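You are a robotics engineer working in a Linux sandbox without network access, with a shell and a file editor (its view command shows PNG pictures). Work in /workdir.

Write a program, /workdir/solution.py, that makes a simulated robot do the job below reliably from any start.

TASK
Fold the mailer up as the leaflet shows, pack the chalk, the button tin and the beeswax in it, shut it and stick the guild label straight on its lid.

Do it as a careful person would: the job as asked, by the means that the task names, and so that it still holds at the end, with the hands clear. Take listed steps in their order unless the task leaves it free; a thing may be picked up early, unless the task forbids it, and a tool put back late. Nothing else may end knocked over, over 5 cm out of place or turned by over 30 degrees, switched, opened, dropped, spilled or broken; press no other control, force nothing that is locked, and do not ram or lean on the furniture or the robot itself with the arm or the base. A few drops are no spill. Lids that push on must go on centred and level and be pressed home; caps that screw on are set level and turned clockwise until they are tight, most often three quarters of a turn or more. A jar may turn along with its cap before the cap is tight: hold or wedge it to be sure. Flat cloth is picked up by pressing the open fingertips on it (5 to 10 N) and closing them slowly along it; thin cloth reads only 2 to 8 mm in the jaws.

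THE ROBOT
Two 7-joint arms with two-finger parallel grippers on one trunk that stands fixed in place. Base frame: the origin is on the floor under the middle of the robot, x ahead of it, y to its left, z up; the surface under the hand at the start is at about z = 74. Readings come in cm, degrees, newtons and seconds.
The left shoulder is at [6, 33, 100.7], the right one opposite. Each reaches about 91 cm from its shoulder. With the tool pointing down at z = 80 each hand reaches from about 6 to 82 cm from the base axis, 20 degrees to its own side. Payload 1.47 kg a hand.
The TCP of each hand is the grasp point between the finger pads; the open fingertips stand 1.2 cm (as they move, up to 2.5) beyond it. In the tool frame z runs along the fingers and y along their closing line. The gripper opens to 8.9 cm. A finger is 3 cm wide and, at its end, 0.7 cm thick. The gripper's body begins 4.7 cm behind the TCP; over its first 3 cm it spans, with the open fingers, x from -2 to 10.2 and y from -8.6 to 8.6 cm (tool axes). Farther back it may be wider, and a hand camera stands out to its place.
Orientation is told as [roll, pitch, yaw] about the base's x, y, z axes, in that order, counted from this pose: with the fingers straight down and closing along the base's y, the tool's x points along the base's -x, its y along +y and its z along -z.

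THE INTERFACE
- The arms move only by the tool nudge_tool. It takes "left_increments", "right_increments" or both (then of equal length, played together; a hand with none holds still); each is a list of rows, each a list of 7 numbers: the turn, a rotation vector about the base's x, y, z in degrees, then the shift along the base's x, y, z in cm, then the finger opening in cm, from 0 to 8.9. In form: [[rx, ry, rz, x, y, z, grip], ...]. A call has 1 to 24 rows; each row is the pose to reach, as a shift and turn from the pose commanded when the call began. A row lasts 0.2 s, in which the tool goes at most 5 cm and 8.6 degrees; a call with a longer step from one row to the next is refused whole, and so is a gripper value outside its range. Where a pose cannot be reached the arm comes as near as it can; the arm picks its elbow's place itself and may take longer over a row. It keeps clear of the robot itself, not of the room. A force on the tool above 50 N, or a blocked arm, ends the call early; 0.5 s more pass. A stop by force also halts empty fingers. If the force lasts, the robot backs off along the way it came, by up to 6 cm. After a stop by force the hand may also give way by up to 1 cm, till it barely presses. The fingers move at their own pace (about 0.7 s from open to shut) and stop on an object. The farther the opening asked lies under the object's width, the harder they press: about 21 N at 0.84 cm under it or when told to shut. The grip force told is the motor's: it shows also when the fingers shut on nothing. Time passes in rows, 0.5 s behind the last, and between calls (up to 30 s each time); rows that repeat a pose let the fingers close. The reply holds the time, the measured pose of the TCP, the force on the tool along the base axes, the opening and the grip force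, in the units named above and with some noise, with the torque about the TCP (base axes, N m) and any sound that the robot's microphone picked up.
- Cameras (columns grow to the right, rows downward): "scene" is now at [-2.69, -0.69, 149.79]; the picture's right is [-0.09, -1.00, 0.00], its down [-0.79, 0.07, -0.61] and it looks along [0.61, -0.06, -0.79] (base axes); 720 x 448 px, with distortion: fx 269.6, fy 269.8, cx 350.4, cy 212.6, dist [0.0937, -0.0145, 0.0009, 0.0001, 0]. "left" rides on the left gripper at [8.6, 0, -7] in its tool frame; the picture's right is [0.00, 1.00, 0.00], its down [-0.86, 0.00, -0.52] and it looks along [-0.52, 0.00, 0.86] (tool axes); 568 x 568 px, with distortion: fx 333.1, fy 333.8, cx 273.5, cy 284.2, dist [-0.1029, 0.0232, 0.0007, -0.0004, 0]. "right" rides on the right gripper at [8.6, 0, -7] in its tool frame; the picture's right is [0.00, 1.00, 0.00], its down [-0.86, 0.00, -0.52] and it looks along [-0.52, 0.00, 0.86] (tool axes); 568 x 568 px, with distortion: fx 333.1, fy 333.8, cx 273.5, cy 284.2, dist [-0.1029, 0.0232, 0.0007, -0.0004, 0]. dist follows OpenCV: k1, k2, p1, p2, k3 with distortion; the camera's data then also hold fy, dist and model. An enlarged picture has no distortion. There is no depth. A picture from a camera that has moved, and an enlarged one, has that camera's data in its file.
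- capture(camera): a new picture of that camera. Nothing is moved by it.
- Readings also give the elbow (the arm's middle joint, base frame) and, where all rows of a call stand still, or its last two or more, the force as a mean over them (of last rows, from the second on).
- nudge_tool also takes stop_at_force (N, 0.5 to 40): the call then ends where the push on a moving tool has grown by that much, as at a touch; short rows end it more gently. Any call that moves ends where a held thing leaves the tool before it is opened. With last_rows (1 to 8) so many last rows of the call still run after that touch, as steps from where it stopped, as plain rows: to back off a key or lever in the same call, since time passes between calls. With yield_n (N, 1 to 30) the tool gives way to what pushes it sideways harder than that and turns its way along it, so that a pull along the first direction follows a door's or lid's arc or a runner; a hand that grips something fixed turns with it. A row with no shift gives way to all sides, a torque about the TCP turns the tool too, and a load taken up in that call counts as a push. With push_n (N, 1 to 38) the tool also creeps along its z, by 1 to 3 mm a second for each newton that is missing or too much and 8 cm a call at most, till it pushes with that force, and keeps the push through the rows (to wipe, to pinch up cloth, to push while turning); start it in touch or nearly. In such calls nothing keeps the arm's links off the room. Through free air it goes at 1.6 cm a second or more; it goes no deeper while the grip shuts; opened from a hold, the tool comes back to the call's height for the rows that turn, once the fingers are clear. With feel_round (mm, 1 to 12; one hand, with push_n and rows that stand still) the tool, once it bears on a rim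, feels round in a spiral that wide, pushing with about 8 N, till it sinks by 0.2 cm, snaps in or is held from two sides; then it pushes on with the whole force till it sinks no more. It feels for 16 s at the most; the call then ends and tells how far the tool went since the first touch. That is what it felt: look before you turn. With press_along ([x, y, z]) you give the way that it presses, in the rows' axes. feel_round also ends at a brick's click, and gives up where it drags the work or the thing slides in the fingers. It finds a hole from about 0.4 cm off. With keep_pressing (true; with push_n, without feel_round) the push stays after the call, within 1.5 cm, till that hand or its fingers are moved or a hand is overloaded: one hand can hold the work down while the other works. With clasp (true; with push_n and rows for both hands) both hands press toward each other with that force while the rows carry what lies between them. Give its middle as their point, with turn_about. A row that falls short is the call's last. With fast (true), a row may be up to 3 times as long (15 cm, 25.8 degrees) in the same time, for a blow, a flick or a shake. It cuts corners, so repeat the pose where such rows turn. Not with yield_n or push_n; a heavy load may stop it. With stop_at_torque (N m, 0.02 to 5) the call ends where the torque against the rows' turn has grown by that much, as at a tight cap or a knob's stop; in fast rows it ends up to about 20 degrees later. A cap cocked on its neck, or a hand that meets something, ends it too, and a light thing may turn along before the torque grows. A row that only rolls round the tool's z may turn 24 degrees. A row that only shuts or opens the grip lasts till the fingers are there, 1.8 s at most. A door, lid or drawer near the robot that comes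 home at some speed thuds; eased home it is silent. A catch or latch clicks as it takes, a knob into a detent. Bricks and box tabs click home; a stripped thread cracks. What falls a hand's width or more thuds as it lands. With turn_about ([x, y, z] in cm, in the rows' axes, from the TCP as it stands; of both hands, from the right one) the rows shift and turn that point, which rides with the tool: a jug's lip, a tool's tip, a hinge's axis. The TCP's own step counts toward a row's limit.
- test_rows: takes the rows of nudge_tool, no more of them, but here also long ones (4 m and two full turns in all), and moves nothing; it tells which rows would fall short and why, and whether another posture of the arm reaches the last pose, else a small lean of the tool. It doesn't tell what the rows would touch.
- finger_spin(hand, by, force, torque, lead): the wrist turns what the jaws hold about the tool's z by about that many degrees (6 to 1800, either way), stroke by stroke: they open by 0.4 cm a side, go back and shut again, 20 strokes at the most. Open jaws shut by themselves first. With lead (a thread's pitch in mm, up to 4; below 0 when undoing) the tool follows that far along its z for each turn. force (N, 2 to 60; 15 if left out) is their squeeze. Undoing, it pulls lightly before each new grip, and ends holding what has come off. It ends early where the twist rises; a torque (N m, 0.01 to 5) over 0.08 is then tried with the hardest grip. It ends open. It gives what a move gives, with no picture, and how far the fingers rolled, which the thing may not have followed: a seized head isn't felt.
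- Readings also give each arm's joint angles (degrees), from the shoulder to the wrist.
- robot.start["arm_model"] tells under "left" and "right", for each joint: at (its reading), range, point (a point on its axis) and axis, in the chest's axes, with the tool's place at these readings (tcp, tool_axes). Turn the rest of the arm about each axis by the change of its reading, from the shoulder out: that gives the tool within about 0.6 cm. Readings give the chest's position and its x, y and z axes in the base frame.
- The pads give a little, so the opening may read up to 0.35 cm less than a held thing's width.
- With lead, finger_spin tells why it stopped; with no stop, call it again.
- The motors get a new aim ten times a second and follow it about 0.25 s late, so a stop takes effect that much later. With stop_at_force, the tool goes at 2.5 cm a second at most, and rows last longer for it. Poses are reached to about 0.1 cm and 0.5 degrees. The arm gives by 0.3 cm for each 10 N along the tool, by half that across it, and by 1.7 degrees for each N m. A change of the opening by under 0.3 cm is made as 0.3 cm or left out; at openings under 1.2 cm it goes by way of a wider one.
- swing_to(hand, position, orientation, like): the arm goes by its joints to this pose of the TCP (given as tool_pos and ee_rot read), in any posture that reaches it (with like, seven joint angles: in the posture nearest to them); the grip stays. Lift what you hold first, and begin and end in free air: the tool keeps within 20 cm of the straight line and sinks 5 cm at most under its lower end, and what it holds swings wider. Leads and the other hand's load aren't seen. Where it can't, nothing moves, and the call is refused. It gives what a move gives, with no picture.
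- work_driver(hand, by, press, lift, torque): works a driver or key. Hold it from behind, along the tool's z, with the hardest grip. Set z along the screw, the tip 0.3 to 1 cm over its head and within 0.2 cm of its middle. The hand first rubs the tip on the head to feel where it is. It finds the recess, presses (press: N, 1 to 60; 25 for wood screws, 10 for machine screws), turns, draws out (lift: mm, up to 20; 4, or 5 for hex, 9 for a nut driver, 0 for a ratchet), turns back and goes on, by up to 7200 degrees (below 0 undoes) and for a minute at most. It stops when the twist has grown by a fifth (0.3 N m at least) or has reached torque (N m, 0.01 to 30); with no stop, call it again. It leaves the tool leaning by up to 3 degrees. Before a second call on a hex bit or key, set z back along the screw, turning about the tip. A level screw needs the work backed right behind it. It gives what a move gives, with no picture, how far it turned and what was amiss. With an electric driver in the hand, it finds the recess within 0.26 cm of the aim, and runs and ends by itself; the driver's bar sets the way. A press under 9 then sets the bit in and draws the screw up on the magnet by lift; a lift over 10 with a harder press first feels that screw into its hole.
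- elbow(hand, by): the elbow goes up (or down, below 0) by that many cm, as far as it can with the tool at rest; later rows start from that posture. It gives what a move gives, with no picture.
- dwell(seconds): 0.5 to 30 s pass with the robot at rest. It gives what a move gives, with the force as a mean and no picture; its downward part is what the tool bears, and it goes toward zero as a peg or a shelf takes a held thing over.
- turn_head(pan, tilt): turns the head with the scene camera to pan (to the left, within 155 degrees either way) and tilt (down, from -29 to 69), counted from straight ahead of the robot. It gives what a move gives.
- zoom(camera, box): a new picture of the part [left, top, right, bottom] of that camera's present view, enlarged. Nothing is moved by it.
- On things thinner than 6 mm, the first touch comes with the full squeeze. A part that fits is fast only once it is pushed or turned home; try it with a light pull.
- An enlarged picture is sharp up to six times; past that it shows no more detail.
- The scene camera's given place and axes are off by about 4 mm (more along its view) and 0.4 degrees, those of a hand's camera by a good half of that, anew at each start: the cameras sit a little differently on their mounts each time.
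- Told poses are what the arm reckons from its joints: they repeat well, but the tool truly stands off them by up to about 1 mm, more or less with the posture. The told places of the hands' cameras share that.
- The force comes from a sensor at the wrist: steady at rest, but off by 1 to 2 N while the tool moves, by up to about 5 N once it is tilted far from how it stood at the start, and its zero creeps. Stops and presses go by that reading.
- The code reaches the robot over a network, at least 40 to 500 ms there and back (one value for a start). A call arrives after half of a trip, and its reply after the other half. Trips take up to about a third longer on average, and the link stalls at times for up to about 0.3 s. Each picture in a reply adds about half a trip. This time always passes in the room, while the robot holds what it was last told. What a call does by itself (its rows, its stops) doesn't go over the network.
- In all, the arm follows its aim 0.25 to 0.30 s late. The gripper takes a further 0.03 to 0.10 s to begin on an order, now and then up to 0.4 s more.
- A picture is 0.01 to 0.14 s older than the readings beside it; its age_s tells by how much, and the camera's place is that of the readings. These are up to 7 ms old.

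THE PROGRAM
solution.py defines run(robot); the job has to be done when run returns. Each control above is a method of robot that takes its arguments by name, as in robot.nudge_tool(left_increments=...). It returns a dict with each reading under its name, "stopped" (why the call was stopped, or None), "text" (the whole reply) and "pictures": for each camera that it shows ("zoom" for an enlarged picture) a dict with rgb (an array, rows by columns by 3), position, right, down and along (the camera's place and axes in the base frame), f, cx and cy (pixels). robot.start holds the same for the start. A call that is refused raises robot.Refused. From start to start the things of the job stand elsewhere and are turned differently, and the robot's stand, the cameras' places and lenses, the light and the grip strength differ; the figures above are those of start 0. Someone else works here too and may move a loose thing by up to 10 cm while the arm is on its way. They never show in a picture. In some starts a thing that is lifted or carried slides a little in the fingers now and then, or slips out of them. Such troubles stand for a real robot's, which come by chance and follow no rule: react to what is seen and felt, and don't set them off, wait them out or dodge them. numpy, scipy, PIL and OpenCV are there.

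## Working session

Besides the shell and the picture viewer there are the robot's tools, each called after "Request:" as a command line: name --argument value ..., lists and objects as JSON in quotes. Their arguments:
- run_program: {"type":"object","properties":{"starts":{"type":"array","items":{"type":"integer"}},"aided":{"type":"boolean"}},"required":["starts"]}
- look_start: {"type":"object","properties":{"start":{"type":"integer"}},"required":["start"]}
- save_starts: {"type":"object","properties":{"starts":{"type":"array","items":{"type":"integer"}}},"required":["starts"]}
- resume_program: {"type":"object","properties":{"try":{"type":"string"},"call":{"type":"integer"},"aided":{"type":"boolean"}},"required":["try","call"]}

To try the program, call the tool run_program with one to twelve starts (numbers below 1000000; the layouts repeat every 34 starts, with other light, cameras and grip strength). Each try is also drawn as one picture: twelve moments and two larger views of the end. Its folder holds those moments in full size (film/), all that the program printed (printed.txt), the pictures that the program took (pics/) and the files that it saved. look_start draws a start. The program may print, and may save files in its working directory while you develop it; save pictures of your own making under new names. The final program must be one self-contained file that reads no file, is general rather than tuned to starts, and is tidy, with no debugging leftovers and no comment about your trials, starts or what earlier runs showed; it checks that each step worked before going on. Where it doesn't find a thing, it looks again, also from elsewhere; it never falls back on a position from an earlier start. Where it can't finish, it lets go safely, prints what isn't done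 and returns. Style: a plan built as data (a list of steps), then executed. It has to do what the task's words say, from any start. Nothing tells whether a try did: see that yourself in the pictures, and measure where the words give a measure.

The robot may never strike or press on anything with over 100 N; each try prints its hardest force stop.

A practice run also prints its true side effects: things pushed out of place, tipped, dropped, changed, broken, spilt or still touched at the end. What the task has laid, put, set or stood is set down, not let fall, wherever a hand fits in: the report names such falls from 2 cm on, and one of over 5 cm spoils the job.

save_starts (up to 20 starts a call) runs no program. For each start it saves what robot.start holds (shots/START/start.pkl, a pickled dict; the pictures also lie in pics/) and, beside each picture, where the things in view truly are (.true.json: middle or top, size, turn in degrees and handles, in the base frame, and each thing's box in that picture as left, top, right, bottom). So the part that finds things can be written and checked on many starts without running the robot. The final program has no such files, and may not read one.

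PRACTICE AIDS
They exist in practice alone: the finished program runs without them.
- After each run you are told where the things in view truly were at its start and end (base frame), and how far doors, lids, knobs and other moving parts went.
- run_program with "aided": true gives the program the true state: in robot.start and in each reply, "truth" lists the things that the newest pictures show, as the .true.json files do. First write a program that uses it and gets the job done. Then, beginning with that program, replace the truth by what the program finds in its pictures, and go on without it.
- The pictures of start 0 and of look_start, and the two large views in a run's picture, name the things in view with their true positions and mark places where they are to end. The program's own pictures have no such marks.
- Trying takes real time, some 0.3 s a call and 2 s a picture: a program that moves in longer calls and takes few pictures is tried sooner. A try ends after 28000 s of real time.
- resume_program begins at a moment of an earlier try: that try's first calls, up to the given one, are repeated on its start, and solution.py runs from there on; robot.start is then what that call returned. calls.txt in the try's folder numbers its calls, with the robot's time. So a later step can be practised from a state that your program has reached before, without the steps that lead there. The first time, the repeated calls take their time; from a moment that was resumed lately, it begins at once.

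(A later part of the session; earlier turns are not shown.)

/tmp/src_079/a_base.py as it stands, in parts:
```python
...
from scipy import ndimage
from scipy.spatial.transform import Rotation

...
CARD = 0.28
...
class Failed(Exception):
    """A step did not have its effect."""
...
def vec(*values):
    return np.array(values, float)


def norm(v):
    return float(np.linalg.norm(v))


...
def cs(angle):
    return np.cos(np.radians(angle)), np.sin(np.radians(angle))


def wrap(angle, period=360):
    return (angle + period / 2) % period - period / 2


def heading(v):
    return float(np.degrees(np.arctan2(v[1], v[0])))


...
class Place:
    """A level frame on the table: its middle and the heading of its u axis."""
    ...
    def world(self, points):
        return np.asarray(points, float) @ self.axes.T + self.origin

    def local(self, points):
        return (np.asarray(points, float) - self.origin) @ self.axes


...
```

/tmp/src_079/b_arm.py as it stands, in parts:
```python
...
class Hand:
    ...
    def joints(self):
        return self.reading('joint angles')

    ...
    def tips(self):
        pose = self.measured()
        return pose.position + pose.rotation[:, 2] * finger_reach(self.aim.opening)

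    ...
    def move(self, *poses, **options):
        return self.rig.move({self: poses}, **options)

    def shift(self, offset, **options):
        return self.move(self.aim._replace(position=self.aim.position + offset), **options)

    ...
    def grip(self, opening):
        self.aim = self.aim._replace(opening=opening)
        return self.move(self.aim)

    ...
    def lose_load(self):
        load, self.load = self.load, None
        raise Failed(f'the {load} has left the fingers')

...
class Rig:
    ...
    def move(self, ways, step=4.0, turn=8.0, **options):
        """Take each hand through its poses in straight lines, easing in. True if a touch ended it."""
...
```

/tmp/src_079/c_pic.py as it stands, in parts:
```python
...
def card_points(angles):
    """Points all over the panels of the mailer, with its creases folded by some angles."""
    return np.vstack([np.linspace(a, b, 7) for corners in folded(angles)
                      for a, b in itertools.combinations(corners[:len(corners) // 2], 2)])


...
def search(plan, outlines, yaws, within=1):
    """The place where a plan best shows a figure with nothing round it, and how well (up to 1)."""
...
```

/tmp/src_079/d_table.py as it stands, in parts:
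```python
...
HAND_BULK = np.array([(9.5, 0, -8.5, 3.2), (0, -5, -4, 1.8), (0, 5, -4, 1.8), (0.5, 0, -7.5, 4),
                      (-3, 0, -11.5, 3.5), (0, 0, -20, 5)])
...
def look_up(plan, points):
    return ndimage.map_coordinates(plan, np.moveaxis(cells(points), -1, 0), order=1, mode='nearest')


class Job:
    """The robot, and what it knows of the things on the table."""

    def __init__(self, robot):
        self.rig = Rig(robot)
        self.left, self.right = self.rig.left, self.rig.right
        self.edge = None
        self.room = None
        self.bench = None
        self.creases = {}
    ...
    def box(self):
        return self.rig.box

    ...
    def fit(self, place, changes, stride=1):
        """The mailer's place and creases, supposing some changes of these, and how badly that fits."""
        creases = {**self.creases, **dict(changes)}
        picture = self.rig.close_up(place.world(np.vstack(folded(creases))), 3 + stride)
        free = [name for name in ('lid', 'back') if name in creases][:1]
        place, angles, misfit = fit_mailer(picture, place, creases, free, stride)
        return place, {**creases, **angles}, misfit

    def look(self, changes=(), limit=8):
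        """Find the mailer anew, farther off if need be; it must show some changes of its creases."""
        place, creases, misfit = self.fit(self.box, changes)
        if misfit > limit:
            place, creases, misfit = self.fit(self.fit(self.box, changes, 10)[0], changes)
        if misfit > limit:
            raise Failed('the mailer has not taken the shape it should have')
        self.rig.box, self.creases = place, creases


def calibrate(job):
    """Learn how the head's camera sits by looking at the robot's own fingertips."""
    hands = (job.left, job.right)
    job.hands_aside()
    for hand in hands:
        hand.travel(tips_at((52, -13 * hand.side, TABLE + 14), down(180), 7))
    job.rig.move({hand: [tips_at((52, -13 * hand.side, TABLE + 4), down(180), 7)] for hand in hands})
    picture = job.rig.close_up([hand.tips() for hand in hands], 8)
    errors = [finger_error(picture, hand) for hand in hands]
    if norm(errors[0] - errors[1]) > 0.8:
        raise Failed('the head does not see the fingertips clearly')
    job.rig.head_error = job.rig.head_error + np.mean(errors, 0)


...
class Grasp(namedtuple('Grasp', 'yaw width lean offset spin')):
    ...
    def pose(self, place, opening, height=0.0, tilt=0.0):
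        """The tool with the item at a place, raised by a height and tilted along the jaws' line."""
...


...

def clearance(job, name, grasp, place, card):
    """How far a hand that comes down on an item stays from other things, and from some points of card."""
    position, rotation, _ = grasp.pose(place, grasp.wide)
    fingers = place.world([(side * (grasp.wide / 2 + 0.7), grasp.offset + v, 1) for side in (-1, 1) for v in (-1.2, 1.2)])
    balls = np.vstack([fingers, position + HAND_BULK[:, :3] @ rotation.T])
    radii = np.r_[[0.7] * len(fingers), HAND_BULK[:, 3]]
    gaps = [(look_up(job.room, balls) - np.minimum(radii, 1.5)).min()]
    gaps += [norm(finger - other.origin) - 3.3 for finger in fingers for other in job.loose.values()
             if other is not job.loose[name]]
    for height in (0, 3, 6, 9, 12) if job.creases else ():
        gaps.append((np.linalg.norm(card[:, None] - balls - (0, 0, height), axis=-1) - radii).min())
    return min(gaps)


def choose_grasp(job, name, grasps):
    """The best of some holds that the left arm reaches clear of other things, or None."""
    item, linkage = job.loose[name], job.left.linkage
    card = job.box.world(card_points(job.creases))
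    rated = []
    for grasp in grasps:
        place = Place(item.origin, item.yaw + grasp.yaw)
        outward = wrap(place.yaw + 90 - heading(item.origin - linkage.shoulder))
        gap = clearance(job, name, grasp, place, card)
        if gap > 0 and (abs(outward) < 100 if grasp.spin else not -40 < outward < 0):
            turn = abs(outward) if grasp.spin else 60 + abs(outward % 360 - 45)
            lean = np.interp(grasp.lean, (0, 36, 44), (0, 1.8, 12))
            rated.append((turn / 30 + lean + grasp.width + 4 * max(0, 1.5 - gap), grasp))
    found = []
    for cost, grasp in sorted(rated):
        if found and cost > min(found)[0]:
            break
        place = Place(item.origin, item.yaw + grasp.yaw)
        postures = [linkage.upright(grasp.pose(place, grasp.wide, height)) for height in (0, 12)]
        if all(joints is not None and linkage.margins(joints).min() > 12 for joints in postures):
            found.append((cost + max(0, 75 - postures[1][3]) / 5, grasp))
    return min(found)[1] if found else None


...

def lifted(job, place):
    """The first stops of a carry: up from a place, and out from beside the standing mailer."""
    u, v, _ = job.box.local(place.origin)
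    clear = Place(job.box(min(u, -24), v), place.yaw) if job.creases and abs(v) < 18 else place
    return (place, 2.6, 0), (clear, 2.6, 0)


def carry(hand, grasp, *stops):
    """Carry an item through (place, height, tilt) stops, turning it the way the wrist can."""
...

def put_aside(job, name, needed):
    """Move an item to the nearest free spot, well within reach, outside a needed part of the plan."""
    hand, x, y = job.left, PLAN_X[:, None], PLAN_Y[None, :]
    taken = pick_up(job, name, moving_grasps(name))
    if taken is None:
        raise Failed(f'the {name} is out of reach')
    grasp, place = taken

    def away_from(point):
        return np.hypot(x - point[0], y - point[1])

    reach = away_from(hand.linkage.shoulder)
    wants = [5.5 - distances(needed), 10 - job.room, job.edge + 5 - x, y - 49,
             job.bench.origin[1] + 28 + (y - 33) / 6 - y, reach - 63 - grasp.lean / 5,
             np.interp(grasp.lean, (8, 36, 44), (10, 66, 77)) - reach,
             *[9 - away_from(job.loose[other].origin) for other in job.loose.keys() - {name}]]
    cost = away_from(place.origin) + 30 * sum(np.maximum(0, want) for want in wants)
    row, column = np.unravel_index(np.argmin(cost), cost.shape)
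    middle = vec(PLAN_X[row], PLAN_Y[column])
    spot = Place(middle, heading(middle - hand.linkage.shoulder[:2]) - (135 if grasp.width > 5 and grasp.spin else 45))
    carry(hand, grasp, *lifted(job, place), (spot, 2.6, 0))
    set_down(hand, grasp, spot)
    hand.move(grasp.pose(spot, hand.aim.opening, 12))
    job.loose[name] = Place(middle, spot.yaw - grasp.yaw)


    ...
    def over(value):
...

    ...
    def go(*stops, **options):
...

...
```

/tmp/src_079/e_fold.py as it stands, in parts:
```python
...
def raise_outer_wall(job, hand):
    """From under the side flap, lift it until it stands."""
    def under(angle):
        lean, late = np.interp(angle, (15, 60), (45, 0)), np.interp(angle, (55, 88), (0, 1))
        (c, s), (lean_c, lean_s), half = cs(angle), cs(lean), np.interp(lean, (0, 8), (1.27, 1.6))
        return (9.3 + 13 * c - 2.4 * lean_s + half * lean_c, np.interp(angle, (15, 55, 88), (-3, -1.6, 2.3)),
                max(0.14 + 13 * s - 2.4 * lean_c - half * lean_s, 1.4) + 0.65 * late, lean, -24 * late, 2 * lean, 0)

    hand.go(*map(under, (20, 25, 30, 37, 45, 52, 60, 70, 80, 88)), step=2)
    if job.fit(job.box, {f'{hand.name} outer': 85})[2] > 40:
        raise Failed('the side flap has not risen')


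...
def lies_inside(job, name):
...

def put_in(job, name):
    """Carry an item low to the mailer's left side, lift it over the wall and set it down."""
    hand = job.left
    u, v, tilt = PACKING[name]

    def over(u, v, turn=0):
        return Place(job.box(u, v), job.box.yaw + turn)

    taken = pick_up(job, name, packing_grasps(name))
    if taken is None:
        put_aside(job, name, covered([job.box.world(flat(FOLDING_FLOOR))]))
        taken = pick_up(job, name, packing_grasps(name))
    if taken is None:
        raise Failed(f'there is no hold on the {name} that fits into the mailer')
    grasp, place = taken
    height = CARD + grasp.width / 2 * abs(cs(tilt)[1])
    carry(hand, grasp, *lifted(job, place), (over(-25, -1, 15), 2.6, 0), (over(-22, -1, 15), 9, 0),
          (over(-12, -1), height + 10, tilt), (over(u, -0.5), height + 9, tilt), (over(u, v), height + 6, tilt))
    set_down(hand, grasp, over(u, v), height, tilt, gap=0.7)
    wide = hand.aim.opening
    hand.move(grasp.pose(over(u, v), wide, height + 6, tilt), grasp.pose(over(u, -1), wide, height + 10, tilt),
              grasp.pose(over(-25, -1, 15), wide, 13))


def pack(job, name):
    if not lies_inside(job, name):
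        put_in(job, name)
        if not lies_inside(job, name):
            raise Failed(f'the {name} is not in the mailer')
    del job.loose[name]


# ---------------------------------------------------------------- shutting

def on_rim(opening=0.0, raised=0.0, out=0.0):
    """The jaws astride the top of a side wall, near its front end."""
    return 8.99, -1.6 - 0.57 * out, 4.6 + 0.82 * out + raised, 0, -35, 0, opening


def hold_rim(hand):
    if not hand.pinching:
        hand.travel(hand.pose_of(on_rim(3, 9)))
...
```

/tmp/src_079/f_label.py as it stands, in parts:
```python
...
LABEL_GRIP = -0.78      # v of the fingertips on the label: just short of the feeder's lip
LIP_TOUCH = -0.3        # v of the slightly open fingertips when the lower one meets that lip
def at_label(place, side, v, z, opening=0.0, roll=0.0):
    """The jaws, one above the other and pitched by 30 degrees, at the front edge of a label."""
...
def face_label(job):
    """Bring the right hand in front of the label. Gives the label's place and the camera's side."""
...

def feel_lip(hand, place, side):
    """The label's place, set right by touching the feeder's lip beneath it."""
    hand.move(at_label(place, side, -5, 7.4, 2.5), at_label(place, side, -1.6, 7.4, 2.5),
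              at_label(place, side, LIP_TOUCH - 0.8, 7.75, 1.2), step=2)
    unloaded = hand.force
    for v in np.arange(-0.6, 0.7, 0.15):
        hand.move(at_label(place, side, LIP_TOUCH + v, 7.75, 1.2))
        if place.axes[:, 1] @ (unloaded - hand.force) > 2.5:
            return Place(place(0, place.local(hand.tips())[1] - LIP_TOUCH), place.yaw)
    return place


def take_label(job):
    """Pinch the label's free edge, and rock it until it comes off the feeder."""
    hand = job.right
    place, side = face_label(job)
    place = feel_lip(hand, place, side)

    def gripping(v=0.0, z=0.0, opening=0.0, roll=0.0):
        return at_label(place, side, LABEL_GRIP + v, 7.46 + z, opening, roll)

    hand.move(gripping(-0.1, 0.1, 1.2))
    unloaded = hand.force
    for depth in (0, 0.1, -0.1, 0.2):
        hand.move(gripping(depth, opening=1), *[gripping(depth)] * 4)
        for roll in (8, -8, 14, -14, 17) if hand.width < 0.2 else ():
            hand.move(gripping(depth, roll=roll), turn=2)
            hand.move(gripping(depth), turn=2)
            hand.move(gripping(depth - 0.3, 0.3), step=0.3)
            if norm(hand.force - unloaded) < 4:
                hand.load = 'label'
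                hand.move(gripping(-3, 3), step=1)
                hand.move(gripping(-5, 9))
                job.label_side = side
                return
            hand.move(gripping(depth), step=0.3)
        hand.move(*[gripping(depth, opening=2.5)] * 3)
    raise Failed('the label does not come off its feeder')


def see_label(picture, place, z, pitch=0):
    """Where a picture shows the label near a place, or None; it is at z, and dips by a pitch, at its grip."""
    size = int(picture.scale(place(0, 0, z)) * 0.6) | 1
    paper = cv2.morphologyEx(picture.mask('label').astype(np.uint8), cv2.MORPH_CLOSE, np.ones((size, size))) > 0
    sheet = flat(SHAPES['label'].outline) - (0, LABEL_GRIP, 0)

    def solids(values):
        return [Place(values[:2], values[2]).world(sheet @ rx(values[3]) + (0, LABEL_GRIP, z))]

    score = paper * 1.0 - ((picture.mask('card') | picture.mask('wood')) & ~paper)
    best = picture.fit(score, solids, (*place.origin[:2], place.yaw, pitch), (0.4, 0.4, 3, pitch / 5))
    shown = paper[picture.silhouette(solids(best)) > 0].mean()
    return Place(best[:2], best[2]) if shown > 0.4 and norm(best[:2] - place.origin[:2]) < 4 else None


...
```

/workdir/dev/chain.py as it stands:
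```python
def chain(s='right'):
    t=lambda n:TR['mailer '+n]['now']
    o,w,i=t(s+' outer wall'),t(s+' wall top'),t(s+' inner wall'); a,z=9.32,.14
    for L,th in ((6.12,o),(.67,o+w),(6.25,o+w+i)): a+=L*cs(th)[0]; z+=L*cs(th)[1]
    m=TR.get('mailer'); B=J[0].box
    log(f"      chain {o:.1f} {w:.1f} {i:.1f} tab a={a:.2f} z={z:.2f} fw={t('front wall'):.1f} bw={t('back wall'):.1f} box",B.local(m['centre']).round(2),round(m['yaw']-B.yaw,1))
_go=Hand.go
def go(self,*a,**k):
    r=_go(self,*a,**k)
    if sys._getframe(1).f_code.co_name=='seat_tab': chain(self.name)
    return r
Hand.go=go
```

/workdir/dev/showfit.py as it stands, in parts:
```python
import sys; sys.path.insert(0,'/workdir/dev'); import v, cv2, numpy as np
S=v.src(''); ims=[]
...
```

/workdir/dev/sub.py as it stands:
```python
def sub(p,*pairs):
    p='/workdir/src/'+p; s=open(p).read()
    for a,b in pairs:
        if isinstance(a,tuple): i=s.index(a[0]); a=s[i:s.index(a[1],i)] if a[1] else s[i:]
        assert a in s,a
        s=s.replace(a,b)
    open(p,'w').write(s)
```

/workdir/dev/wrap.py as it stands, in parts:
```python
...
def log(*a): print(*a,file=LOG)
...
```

```bash
cd /workdir && python3 - <<'E'
import glob,re
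for g in sorted(glob.glob('runs/07[3-9]*/log.txt')):
    t=open(g).read()
    if '== 16' not in t: continue
    s=t[t.index('== 16'):]; s=s[:s.index('== 17')] if '== 17' in s else s
    L=s.split('\n')
    see=[re.search(r'err (\[.*\]) (.*)',l).group(1) for l in L if 'see label: err' in l][:3]
    fl=[l for l in L if 'feel_lip' in l]; tk=[l for l in L if 'take_label' in l]
    def f(l): m=re.search(r'L\[(.*?)\] F\[(.*?)\] w([\d.]+)',l); return [float(x) for x in m.group(1).split()],[float(x) for x in m.group(2).split()],float(m.group(3))
    first=f(fl[0]); i=[k for k,l in enumerate(L) if 'take_label' in l][0]; last=f([l for l in L[:i] if 'feel_lip' in l][-1])
    p=[f(l) for l in tk if 'take_label:12' in l]
    print(g.split('/')[1],'start',first[0],'touch',last[0][1:],'w',last[2],'dF',[round(a-b,1) for a,b in zip(last[1],first[1])],'pinch',[(x[0][1],x[0][2],x[2]) for x in p][:2],'n',len(tk),'rocks',sum('take_label:16' in l for l in tk))
E
```

```text
074_start102 start [-0.24, -1.21, 7.76] touch [-0.22, 7.69] w 1.26 dF [0.5, -4.5, -1.2] pinch [(-0.71, 7.43, 0.11)] n 7 rocks 1
074_start106 start [-0.14, -1.29, 7.74] touch [-0.21, 7.71] w 1.19 dF [1.4, -3.9, -0.8] pinch [(-0.72, 7.42, 0.11)] n 7 rocks 1
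074_start108 start [-0.12, -0.94, 7.75] touch [-0.06, 7.67] w 1.25 dF [0.8, -4.4, -1.5] pinch [(-0.62, 7.44, 0.12)] n 7 rocks 1
074_start110 start [0.15, -1.32, 7.76] touch [-0.16, 7.69] w 1.2 dF [0.8, -4.2, 0.7] pinch [(-0.67, 7.43, 0.12)] n 11 rocks 2
075_start103 start [0.01, -1.08, 7.77] touch [-0.22, 7.69] w 1.24 dF [-0.2, -3.7, -0.3] pinch [(-0.75, 7.4, 0.12)] n 7 rocks 1
075_start107 start [-0.14, -1.28, 7.74] touch [-0.22, 7.66] w 1.2 dF [0.3, -3.7, -0.6] pinch [(-0.68, 7.38, 0.13)] n 7 rocks 1
075_start109 start [-0.26, -1.44, 7.72] touch [-0.25, 7.74] w 1.25 dF [0.8, -4.1, 1.4] pinch [(-0.75, 7.38, 0.11)] n 7 rocks 1
075_start111 start [-0.04, -1.22, 7.73] touch [-1.18, 7.65] w 1.2 dF [-0.5, -3.1, -0.2] pinch [(-1.65, 7.4, 0.04)] n 7 rocks 1
075_start112 start [-0.47, -1.43, 7.74] touch [-0.1, 7.71] w 1.23 dF [0.0, -1.7, -0.9] pinch [(-0.98, 7.63, 0.03)] n 7 rocks 1
075_start113 start [0.0, -1.06, 7.72] touch [-0.1, 7.67] w 1.22 dF [0.0, -2.7, 0.6] pinch [(-0.57, 7.45, 0.19)] n 7 rocks 1
075_start114 start [-0.32, -1.32, 7.77] touch [-0.18, 7.72] w 1.24 dF [-0.6, -5.1, 0.9] pinch [(-0.68, 7.44, 0.16)] n 7 rocks 1
075_start115 start [-0.06, -1.23, 7.74] touch [-0.32, 7.77] w 1.16 dF [-0.6, -3.2, 1.2] pinch [(-0.71, 7.43, 0.09)] n 7 rocks 1
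075_start116 start [0.04, -0.98, 7.73] touch [-0.27, 7.76] w 1.19 dF [0.6, -3.3, 0.7] pinch [(-0.68, 7.43, 0.03)] n 19 rocks 4
075_start117 start [-0.09, -1.22, 7.75] touch [-0.19, 7.71] w 1.24 dF [0.1, -5.1, 0.3] pinch [(-0.75, 7.42, 0.12)] n 7 rocks 1
075_start118 start [0.04, -1.43, 7.64] touch [-0.22, 7.71] w 1.25 dF [0.7, -3.8, 2.9] pinch [(-0.69, 7.41, 0.12)] n 7 rocks 1
076_start103 start [0.02, -1.11, 7.73] touch [-0.3, 7.75] w 1.21 dF [-1.2, -2.6, 0.3] pinch [(-0.82, 7.4, 0.03)] n 7 rocks 1
076_start105 start [0.06, -1.11, 7.72] touch [-0.17, 7.71] w 1.25 dF [-0.2, -3.0, 0.3] pinch [(-0.78, 7.41, 0.05)] n 11 rocks 2
076_start114 start [-0.34, -1.33, 7.75] touch [-0.2, 7.73] w 1.2 dF [0.3, -7.0, 1.3] pinch [(-0.68, 7.43, 0.16)] n 7 rocks 1
076_start118 start [-0.0, -1.21, 7.76] touch [-0.25, 7.75] w 1.2 dF [-0.1, -2.5, 0.9] pinch [(-0.72, 7.41, 0.12)] n 7 rocks 1
076_start119 start [-0.32, -1.32, 7.64] touch [-0.14, 7.75] w 1.2 dF [-0.4, -5.1, 1.6] pinch [(-0.68, 7.43, 0.08)] n 23 rocks 5
076_start120 start [-0.01, -1.13, 7.79] touch [-0.31, 7.73] w 1.26 dF [-0.7, -4.4, 0.6] pinch [(-0.8, 7.37, 0.11)] n 7 rocks 1
076_start121 start [0.29, -1.37, 7.34] touch [0.17, 7.68] w 1.33 dF [0.5, 2.0, 0.9] pinch [(-0.51, 7.33, 0.03)] n 11 rocks 2
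076_start122 start [0.02, -0.79, 7.73] touch [-0.25, 7.72] w 1.23 dF [-0.1, -6.9, 1.4] pinch [(-0.76, 7.4, 0.11)] n 11 rocks 2
076_start124 start [-0.02, -1.19, 7.74] touch [-0.15, 7.68] w 1.28 dF [0.2, -3.7, -0.1] pinch [(-0.63, 7.39, 0.16)] n 7 rocks 1
076_start125 start [-0.05, -1.42, 7.8] touch [-0.24, 7.72] w 1.2 dF [0.3, -5.5, 0.6] pinch [(-0.69, 7.41, 0.13)] n 7 rocks 1
079_start127 start [-0.0, -1.16, 7.81] touch [-0.27, 7.72] w 1.2 dF [-0.3, -4.7, -1.1] pinch [(-0.78, 7.42, 0.12)] n 11 rocks 2
079_start128 start [-0.18, -1.32, 7.77] touch [-0.23, 7.72] w 1.19 dF [0.1, -4.6, 0.2] pinch [(-0.75, 7.43, 0.1)] n 7 rocks 1
079_start129 start [0.13, -0.8, 7.75] touch [0.24, 7.63] w 1.33 dF [0.1, -3.7, -2.1] pinch [(-0.34, 7.49, 0.3), (-0.17, 7.38, 0.48)] n 35 rocks 2
079_start130 start [-0.16, -0.92, 7.82] touch [-0.2, 7.76] w 1.2 dF [0.0, -4.9, 1.0] pinch [(-0.68, 7.43, 0.12)] n 7 rocks 1
079_start131 start [-0.05, -1.14, 7.8] touch [-0.22, 7.74] w 1.2 dF [-2.7, -5.3, 1.4] pinch [(-0.74, 7.37, 0.08)] n 7 rocks 1
079_start132 start [-0.3, -1.12, 7.76] touch [-0.18, 7.67] w 1.27 dF [0.3, -4.8, -0.5] pinch [(-0.65, 7.38, 0.17)] n 7 rocks 1
079_start133 start [0.12, -0.96, 7.83] touch [-0.15, 7.74] w 1.2 dF [-2.4, -4.7, 1.2] pinch [(-0.75, 7.42, 0.09)] n 11 rocks 2
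079_start134 start [0.23, -1.09, 7.74] touch [-0.21, 7.68] w 1.2 dF [-0.5, -4.6, 0.5] pinch [(-0.69, 7.43, 0.12)] n 11 rocks 2Traceback (most recent call last):
  File "<stdin>", line 10, in <module>
IndexError: list index out of range
```

```bash
cd /workdir && cat > /tmp/ed1.py <<'E'
import sys; sys.path.insert(0,'/workdir/dev')
from sub import sub
sub('f_label.py',
 (('def feel_lip(', 'def see_label('),
'''def feel_lip(hand, place, side):
    """The label's place, set right by touching the feeder's lip beneath it."""
    hand.move(at_label(place, side, -5, 7.4, 2.5), at_label(place, side, -1.6, 7.4, 2.5),
              at_label(place, side, LIP_TOUCH - 0.8, 7.85, 1.2), step=2)
    unloaded = hand.force
    for v in np.arange(-0.6, 0.7, 0.15):
        hand.move(at_label(place, side, LIP_TOUCH + v, 7.85, 1.2))
        if place.axes[:, 1] @ (unloaded - hand.force) > 2.5:
            return Place(place(0, place.local(hand.tips())[1] - LIP_TOUCH), place.yaw)
    return place


def take_label(job):
    """Pinch the label's free edge, and rock it until it comes off the feeder."""
    hand = job.right
    place, side = face_label(job)
    unloaded = hand.force
    place = feel_lip(hand, place, side)

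    def gripping(v=0.0, z=0.0, opening=0.0, roll=0.0):
        return at_label(place, side, LABEL_GRIP + v, 7.46 + z, opening, roll)

    def comes_free(depth, roll):
        hand.move(gripping(depth, roll=roll), turn=2)
        hand.move(gripping(depth), turn=2)
        for back, up in ((0.3, 0.3), (0.45, 0.8), (0.8, 1.5), (1.5, 2.3)):
            hand.move(gripping(depth - back, up), step=0.3)
            if norm(hand.force - unloaded) > 4.5:
                hand.move(gripping(depth), step=0.3)
                return False
        return True

    hand.move(gripping(-0.1, 0.1, 1.2))
    depth = 0
    for _ in range(5):
        hand.move(gripping(depth, opening=1), *[gripping(depth)] * 4)
        on_lip = hand.width > 0.2
        if not on_lip and any(comes_free(depth, roll) for roll in (8, -8, 14, -14, 17)):
            hand.load, job.label_side = 'label', side
            return hand.move(gripping(-3, 4), gripping(-5, 9), step=2)
        hand.move(*[gripping(depth, opening=2.5)] * 3)
        depth += -0.22 if on_lip else 0.1
    raise Failed('the label does not come off its feeder')


'''))
sub('d_table.py',
 (('    def look(self', 'def calibrate('),
'''    def look(self, changes=(), limit=8):
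        """Find the mailer anew, farther off if need be; it must show some changes of its creases."""
        near = self.fit(self.box, changes)
        far = self.fit(self.fit(self.box, changes, 10).place, changes) if near.misfit > 8 else near
        best = far if far.misfit < near.misfit / 2 else near
        if best.misfit > limit:
            raise Failed('the mailer has not taken the shape it should have')
        self.rig.box, self.creases = best.place, best.creases


'''),
 ("        return place, {**creases, **angles}, misfit\n", "        return Fit(place, {**creases, **angles}, misfit)\n"),
 ("class Job:\n", "Fit = namedtuple('Fit', 'place creases misfit')\n\n\nclass Job:\n"),
 (('def clearance(', 'def choose_grasp('),
'''def bulk(pose):
    return pose.position + HAND_BULK[:, :3] @ pose.rotation.T


def clearance(job, balls, radii, card):
    """How far some balls stay from the things that must not be pushed, and from some points of card."""
    return min((look_up(job.room, balls) - np.minimum(radii, 1.5)).min(),
               (cdist(card, balls) - radii).min() if job.creases else np.inf)


def room_to_take(job, name, grasp, place, card):
    """How far a hand that comes down on an item stays from all else."""
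    fingers = place.world([(side * (grasp.wide / 2 + 0.7), grasp.offset + v, 1)
                           for side in (-1, 1) for v in (-1.2, 1.2)])
    balls = np.vstack([fingers, bulk(grasp.pose(place, grasp.wide))])
    radii = np.r_[[0.7] * len(fingers), HAND_BULK[:, 3]]
    return min(*[clearance(job, balls + (0, 0, height), radii, card) for height in (0, 3, 6, 9, 12)],
               *[norm(finger - other.origin) - 3.3 for finger in fingers for other in job.loose.values()
                 if other is not job.loose[name]])


'''),
 ("gap = clearance(job, name, grasp, place, card)", "gap = room_to_take(job, name, grasp, place, card)"),
 (('def lifted(', 'def put_aside('),
'''def carrying(hand, grasp, stops):
    """The poses that take an item through (place, height, tilt) stops, turning it the way the wrist can."""
    def unwound(place):
        least = heading(place.origin - hand.linkage.shoulder) - 110 - grasp.spin
        return (place.yaw - least) % 360 + least

    poses = [grasp.pose(stops[0][0], grasp.tight, *stops[0][1:])]
    for ends in zip(stops, stops[1:]):
        first, last = [vec(*place.origin[:2], unwound(place), height, tilt) for place, height, tilt in ends]
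        count = int(np.ceil(norm((last - first) / (8, 8, 16, 8, 16))))
        poses += [grasp.pose(Place(q[:2], q[2]), grasp.tight, *q[3:])
                  for q in np.linspace(first, last, count + 1)[1:]]
    return poses


def carry_low(job, grasp, start, end):
    """Carry an item just over the table, going round and turning it where the hand clears the mailer."""
    hand, card = job.left, job.box.world(card_points(job.creases))

    def beside(place, side, yaw):
        u, v, _ = job.box.local(place.origin)
        return Place(job.box(min(u, side), v), yaw)

    def cost(poses):
        gap = min(clearance(job, bulk(pose), HAND_BULK[:, 3], card) for pose in poses[1:])
        stretch = [norm(pose.position - hand.linkage.shoulder) for pose in poses]
        return len(poses) + 20 * max(0, 3 - gap) + 20 * (max(stretch) - max(stretch[0], stretch[-1]))

    ways = [(start, beside(start, side, first), beside(end, side, second), end)
            for side in ((0, -24, -28, -32) if job.creases else (np.inf,))
            for first, second in ((start.yaw, end.yaw), (start.yaw, start.yaw), (end.yaw, end.yaw))]
    hand.move(*min((carrying(hand, grasp, [(place, 2.6, 0) for place in way]) for way in ways), key=cost))


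def set_down(hand, grasp, place, height=0.0, tilt=0.0, gap=2.0):
    """Lower an item until it is down or rests on another, and let it go. False if it stops too high."""
    if hand.width < grasp.width - 0.6:
        hand.lose_load()
    goal = grasp.pose(place, grasp.tight, height, tilt)
    hand.move(goal, step=0.5, stop_at_force=6)
    if hand.aim.position[2] - goal.position[2] > 3:
        return False
    hand.load = None
    hand.grip(grasp.width + gap)
    hand.shift((0, 0, 2.5), step=1)
    return True


'''),
 ("    carry(hand, grasp, *lifted(job, place), (spot, 2.6, 0))\n", "    carry_low(job, grasp, place, spot)\n"),
)
sub('a_base.py', ("from scipy.spatial.transform", "from scipy.spatial.distance import cdist\nfrom scipy.spatial.transform"))
sub('e_fold.py',
 ("{f'{hand.name} outer': 85})[2] > 40", "{f'{hand.name} outer': 85}).misfit > 40"),
 (('    height = CARD + grasp.width / 2', '# ---------------------------------------------------------------- shutting'),
'''    height = CARD + grasp.width / 2 * abs(cs(tilt)[1])
    waiting = over(-25, -1, 15)
    carry_low(job, grasp, place, waiting)
    job.look(limit=20)
    way_in = carrying(hand, grasp, [
        (waiting, 2.6, 0), (over(-22, -1, 15), 9, 0), (over(-12, -1), height + 10, tilt),
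        (over(u, -0.5), height + 9, tilt), (over(u, v), height + 6, tilt)])
    hand.move(*way_in)
    if not set_down(hand, grasp, over(u, v), height, tilt, gap=0.7):
        hand.move(*reversed(way_in))
        raise Failed(f'the {name} does not go into the mailer')
    wide = hand.aim.opening
    hand.move(grasp.pose(over(u, v), wide, height + 6, tilt), grasp.pose(over(u, -1), wide, height + 10, tilt),
              grasp.pose(over(-25, -1, 15), wide, 13))


def pack(job, name):
    if not lies_inside(job, name):
        put_in(job, name)
        job.look(limit=20)
        if not lies_inside(job, name):
            raise Failed(f'the {name} is not in the mailer')
    del job.loose[name]


'''))
E
python3 /tmp/ed1.py && dev/mk && cat dev/dryall && grep -h "MOVED" runs/07[2-9]*/log.txt | grep -v "MOVED mailer" | awk '{print $2,$3}' | sort | uniq -c | sort -rn | head -5
```

```text
built
#!/bin/bash
cd /workdir; L=${3:-range(34)}; timeout 560 dev/dry "list($L)[::2]" $1 $2 > /tmp/dryA.txt 2>&1 & timeout 560 dev/dry "list($L)[1::2]" $1 $2 > /tmp/dryB.txt 2>&1; wait
cat /tmp/dryA.txt /tmp/dryB.txt | grep -v "slide (1, 1)" | sed 's/button //; s/\. / /g; s/\.\]/]/g' | awk '/^  park/{printf "%s", $0; next} /^  slide/{printf " |%s", $0; next} {printf "\n%s",$0}' | sed 's/  park / P:/g; s/  slide / S/g' | cut -c1-250 > /tmp/dry.txt
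    152 button tin
     11 label feeder
      6 beeswax [46.9,
      5 beeswax [46.7,
      4 chalk [66.7,
```

```bash
cd /workdir && cat > /tmp/ed2.py <<'E'
import sys; sys.path.insert(0,'/workdir/dev')
from sub import sub
sub('d_table.py',
 ("best = far if far.misfit < near.misfit / 2 else near","best = far if far.misfit <= max(8, near.misfit / 2) else near"),
 (("        gap = min(clearance(job, bulk(pose)", "    hand.move(*min((carrying"),
'''        gaps = np.array([clearance(job, bulk(pose), HAND_BULK[:, 3], card) for pose in poses])
        stretch = [norm(pose.position - hand.linkage.shoulder) for pose in poses]
        return (len(poses) + 5 * (np.maximum(0, 2.5 - gaps) ** 2).sum()
                + 20 * (max(stretch) - max(stretch[0], stretch[-1])))

    ways = [(start, beside(start, side, first), beside(end, side, second), end)
            for side in (np.inf, -24, -28, -32)[:4 if job.creases else 1]
            for first, second in ((start.yaw, end.yaw), (start.yaw, start.yaw), (end.yaw, end.yaw))]
'''))
s=open('/workdir/dev/dry').read()
a=s.index("    ca=S.setdefault('_ca'"); b=s.index("    S['carry']=carry; ")
s=s[:a]+'''    ca=S.setdefault('_ca',S['carry_low'])
    def carry(job,g,a,b):
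        hand=job.left; j0=hand.joints.round(); f.card=bool(job.creases); t0=f.t; ca(job,g,a,b); f.card=False
        if os.environ.get('C'): f.notes.append(f'  carry {tuple(np.round(g,1))} from {job.box.local(a.origin)[:2].round()} out {wrap(a.yaw+90-heading(a.origin-hand.linkage.shoulder)):.0f} t {f.t-t0:.0f}')
'''+s[b:].replace("S['carry']=carry","S['carry_low']=carry")
s=s.replace("job.fit=lambda p,c,s=1:(p,c,0)","job.fit=lambda p,c,s=1:Fit(p,c,0)")
open('/workdir/dev/dry','w').write(s)
E
python3 /tmp/ed2.py && dev/mk && grep -n "MOVED chalk\|see chalk" runs/079_start123/log.txt | head -8; PARK=1 C=1 dev/dry 21 9 12
```

```text
built
21:  see chalk: err [-0.27  0.38] 7.8
53:  see chalk: err [-0.3   0.38] 1.4
72:  see chalk: err [-0.5  0.4] 4.0
299:  see chalk: None
303:  see chalk: err [ 0.  -0.1] 0.2
307:  MOVED chalk [79.7, 23.5, 74.8] -58.0 > [60.9, 26.9, 77.6] 153.0
310:  MOVED chalk [60.9, 26.9, 77.6] 153.0 > [43.7, 24.7, 84.4] 13.0
315:  MOVED chalk [43.7, 24.7, 84.4] 13.0 > [44.6, 5.3, 81.4] 2.0
21 bench [46.  7.] t 170 calls 88
  carry (np.float64(255.0), np.float64(4.6), np.float64(20.0), np.float64(0.4), np.float64(0.0)) from [-31.  13.] out 45 t 2
  carry (np.float64(330.0), np.float64(4.2), np.float64(20.0), np.float64(0.4), np.float64(0.0)) from [-34.   4.] out 45 t 2
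   put_in:342 lJOINT(7, 3)
   carry_low:299 lJOINT(7, 1)
  carry (np.float64(270.0), np.float64(3.8), np.float64(8.0), np.float64(-1.2), np.float64(0.0)) from [-16.  34.] out -51 t 11
   put_in:342 lJOINT(7, 1)
   put_in:347 lJOINT(7, 0)
```

```bash
cd /workdir && sed -i 's/carry {tuple(np.round(g,1))}/carry {g.lean},{g.spin}/' dev/dry && PARK=1 C=1 dev/dryall 9 12; grep -c . /tmp/dry.txt; grep -v "carry .* out" /tmp/dry.txt | grep -v "^[0-9]* bench" | sed 's/:[0-9]*//; s/([0-9]*, [0-9]*)//' | sort | uniq -c | sort -rn | head -20; grep "carry .* out" /tmp/dry.txt | awk '$NF>4' | head -30
```

```text
145
      7    put_in lJOINT
      1    put_in lREACH(0.2,) lJOINT
      1    carry_low lJOINT
      1 
  carry 8,0 from [-29  21] out 171 t 7
  carry 8,0 from [-28  27] out -40 t 11
  carry 8,0 from [-30  16] out 125 t 6
  carry 8,0 from [-31   7] out 112 t 5
  carry 8,0 from [-39  16] out 144 t 5
  carry 8,0 from [-16  34] out -51 t 11
```

```bash
cd /workdir && grep -B3 "lJOINT" /tmp/dry.txt | cut -c1-120 | head -40; grep -h "J7" runs/07[5-9]*/log.txt | grep -v "label" | cut -c1-150 | awk '{print $4}' | sort | uniq -c | sort -rn | head
```

```text
12 bench [49  4] t 182 calls 99
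  carry 20,0 from [-29  17] out 45 t 2
  carry 20,0 from [-32   8] out 45 t 2
   put_in:342 lREACH(0.2,) lJOINT(7, 0)
--
  carry 20,0 from [-21  31] out 34 t 4
  carry 20,0 from [-12  36] out 22 t 4
  carry 8,0 from [-30  16] out 125 t 6
   put_in:347 lJOINT(7, 0)
--
24 bench [49  2] t 176 calls 89
  carry 20,0 from [-34  15] out 47 t 3
  carry 20,0 from [-33   6] out 45 t 2
   put_in:342 lJOINT(7, 4)
--
5 bench [49  2] t 192 calls 100
  carry 20,0 from [-26  28] out 41 t 3
  carry 20,0 from [-34   5] out 45 t 2
   put_in:342 lJOINT(7, 3)
--
21 bench [46  7] t 170 calls 88
  carry 20,0 from [-31  13] out 45 t 2
  carry 20,0 from [-34   4] out 45 t 2
   put_in:342 lJOINT(7, 3)
   carry_low:299 lJOINT(7, 1)
  carry 8,0 from [-16  34] out -51 t 11
   put_in:342 lJOINT(7, 1)
   put_in:347 lJOINT(7, 0)
--
31 bench [46  9] t 184 calls 99
  carry 20,0 from [-32   9] out 45 t 2
  carry 20,0 from [-29  28] out 45 t 3
   put_in:342 lJOINT(7, 2)
     24 bend_ear:3
     24 bend_ear:2
      3 retreat:4
      1 put_in:20
      1 let_go:8
      1 fold_left_ears:10
```

```bash
cd /workdir && for p in "(70,24,20)" "(66,27,-50)" "(74,18,60)" "(58,32,100)" "(76,10,30)" "(48,31,-30)"; do echo "PUT $p"; cat > /tmp/d2.py <<E
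import sys,os,re
s=open('/workdir/dev/dry').read().replace('f.notes.clear(); job.creases=','job.loose["chalk"]=Place($p[:2],$p[2]); f.notes.clear(); job.creases=')
sys.argv=['dry','21','11','12']; exec(compile(s,'dry','exec'))
E
PARK=1 C=1 python3 /tmp/d2.py | tail -n +2; done
```

```text
PUT (70,24,20)
  carry 8,0 from [-17.  24.] out 28 t 3
PUT (66,27,-50)
  carry 8,0 from [-20.  20.] out 136 t 6
PUT (74,18,60)
  carry 8,0 from [-11.  28.] out 72 t 4
PUT (58,32,100)
   carry_low:299 lJOINT(7, 4)
  carry 8,0 from [-25.  12.] out 101 t 4
PUT (76,10,30)
  carry 8,0 from [-3. 30.] out 48 t 4
PUT (48,31,-30)
  carry 8,0 from [-24.   2.] out 153 t 6
```

```bash
cd /workdir && PARK=1 dev/dry 3 9 19 | head; dev/dry "[4,9]" 0 2 | cut -c1-150 | head -30; dev/mk dev/chain.py && rm -rf /tmp/src_080 && cp -r src /tmp/src_080
```

```text
3 bench [46.  2.] t 403 calls 226
   hold_rim:369 lcard(0.9, 'back', '')
   stick_label:126 hh(1.6, 'back', 'pad')
   stick_label:127 hh(1.5, 'back', 'pad')
   stick_label:128 hh(1.6, 'back', 'pad')
4 bench [46.  4.] t 90 calls 47
  park chalk [49. 29.] > [47. 38.]
  slide (-1, 1) 57,5,-171 > 49,4,-132 > 49,4,-90 edge2.5 room4.6
  slide (1, 1) 49,4,-90 > 46,4,-90 > 46,4,-90 edge14.0 room8.3
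9 bench [49.  2.] t 116 calls 57
  park button tin [70. 26.] > [70. 42.]
  slide (-1, 1) 58,2,43 > 60,6,18 > 62,0,0 edge2.1 room4.9
  slide (1, -1) 62,0,0 > 52,2,-48 > 52,2,-90 edge2.1 room4.9
  slide (1, 1) 52,2,-90 > 49,2,-90 > 49,2,-90 edge12.0 room10.3
built
```

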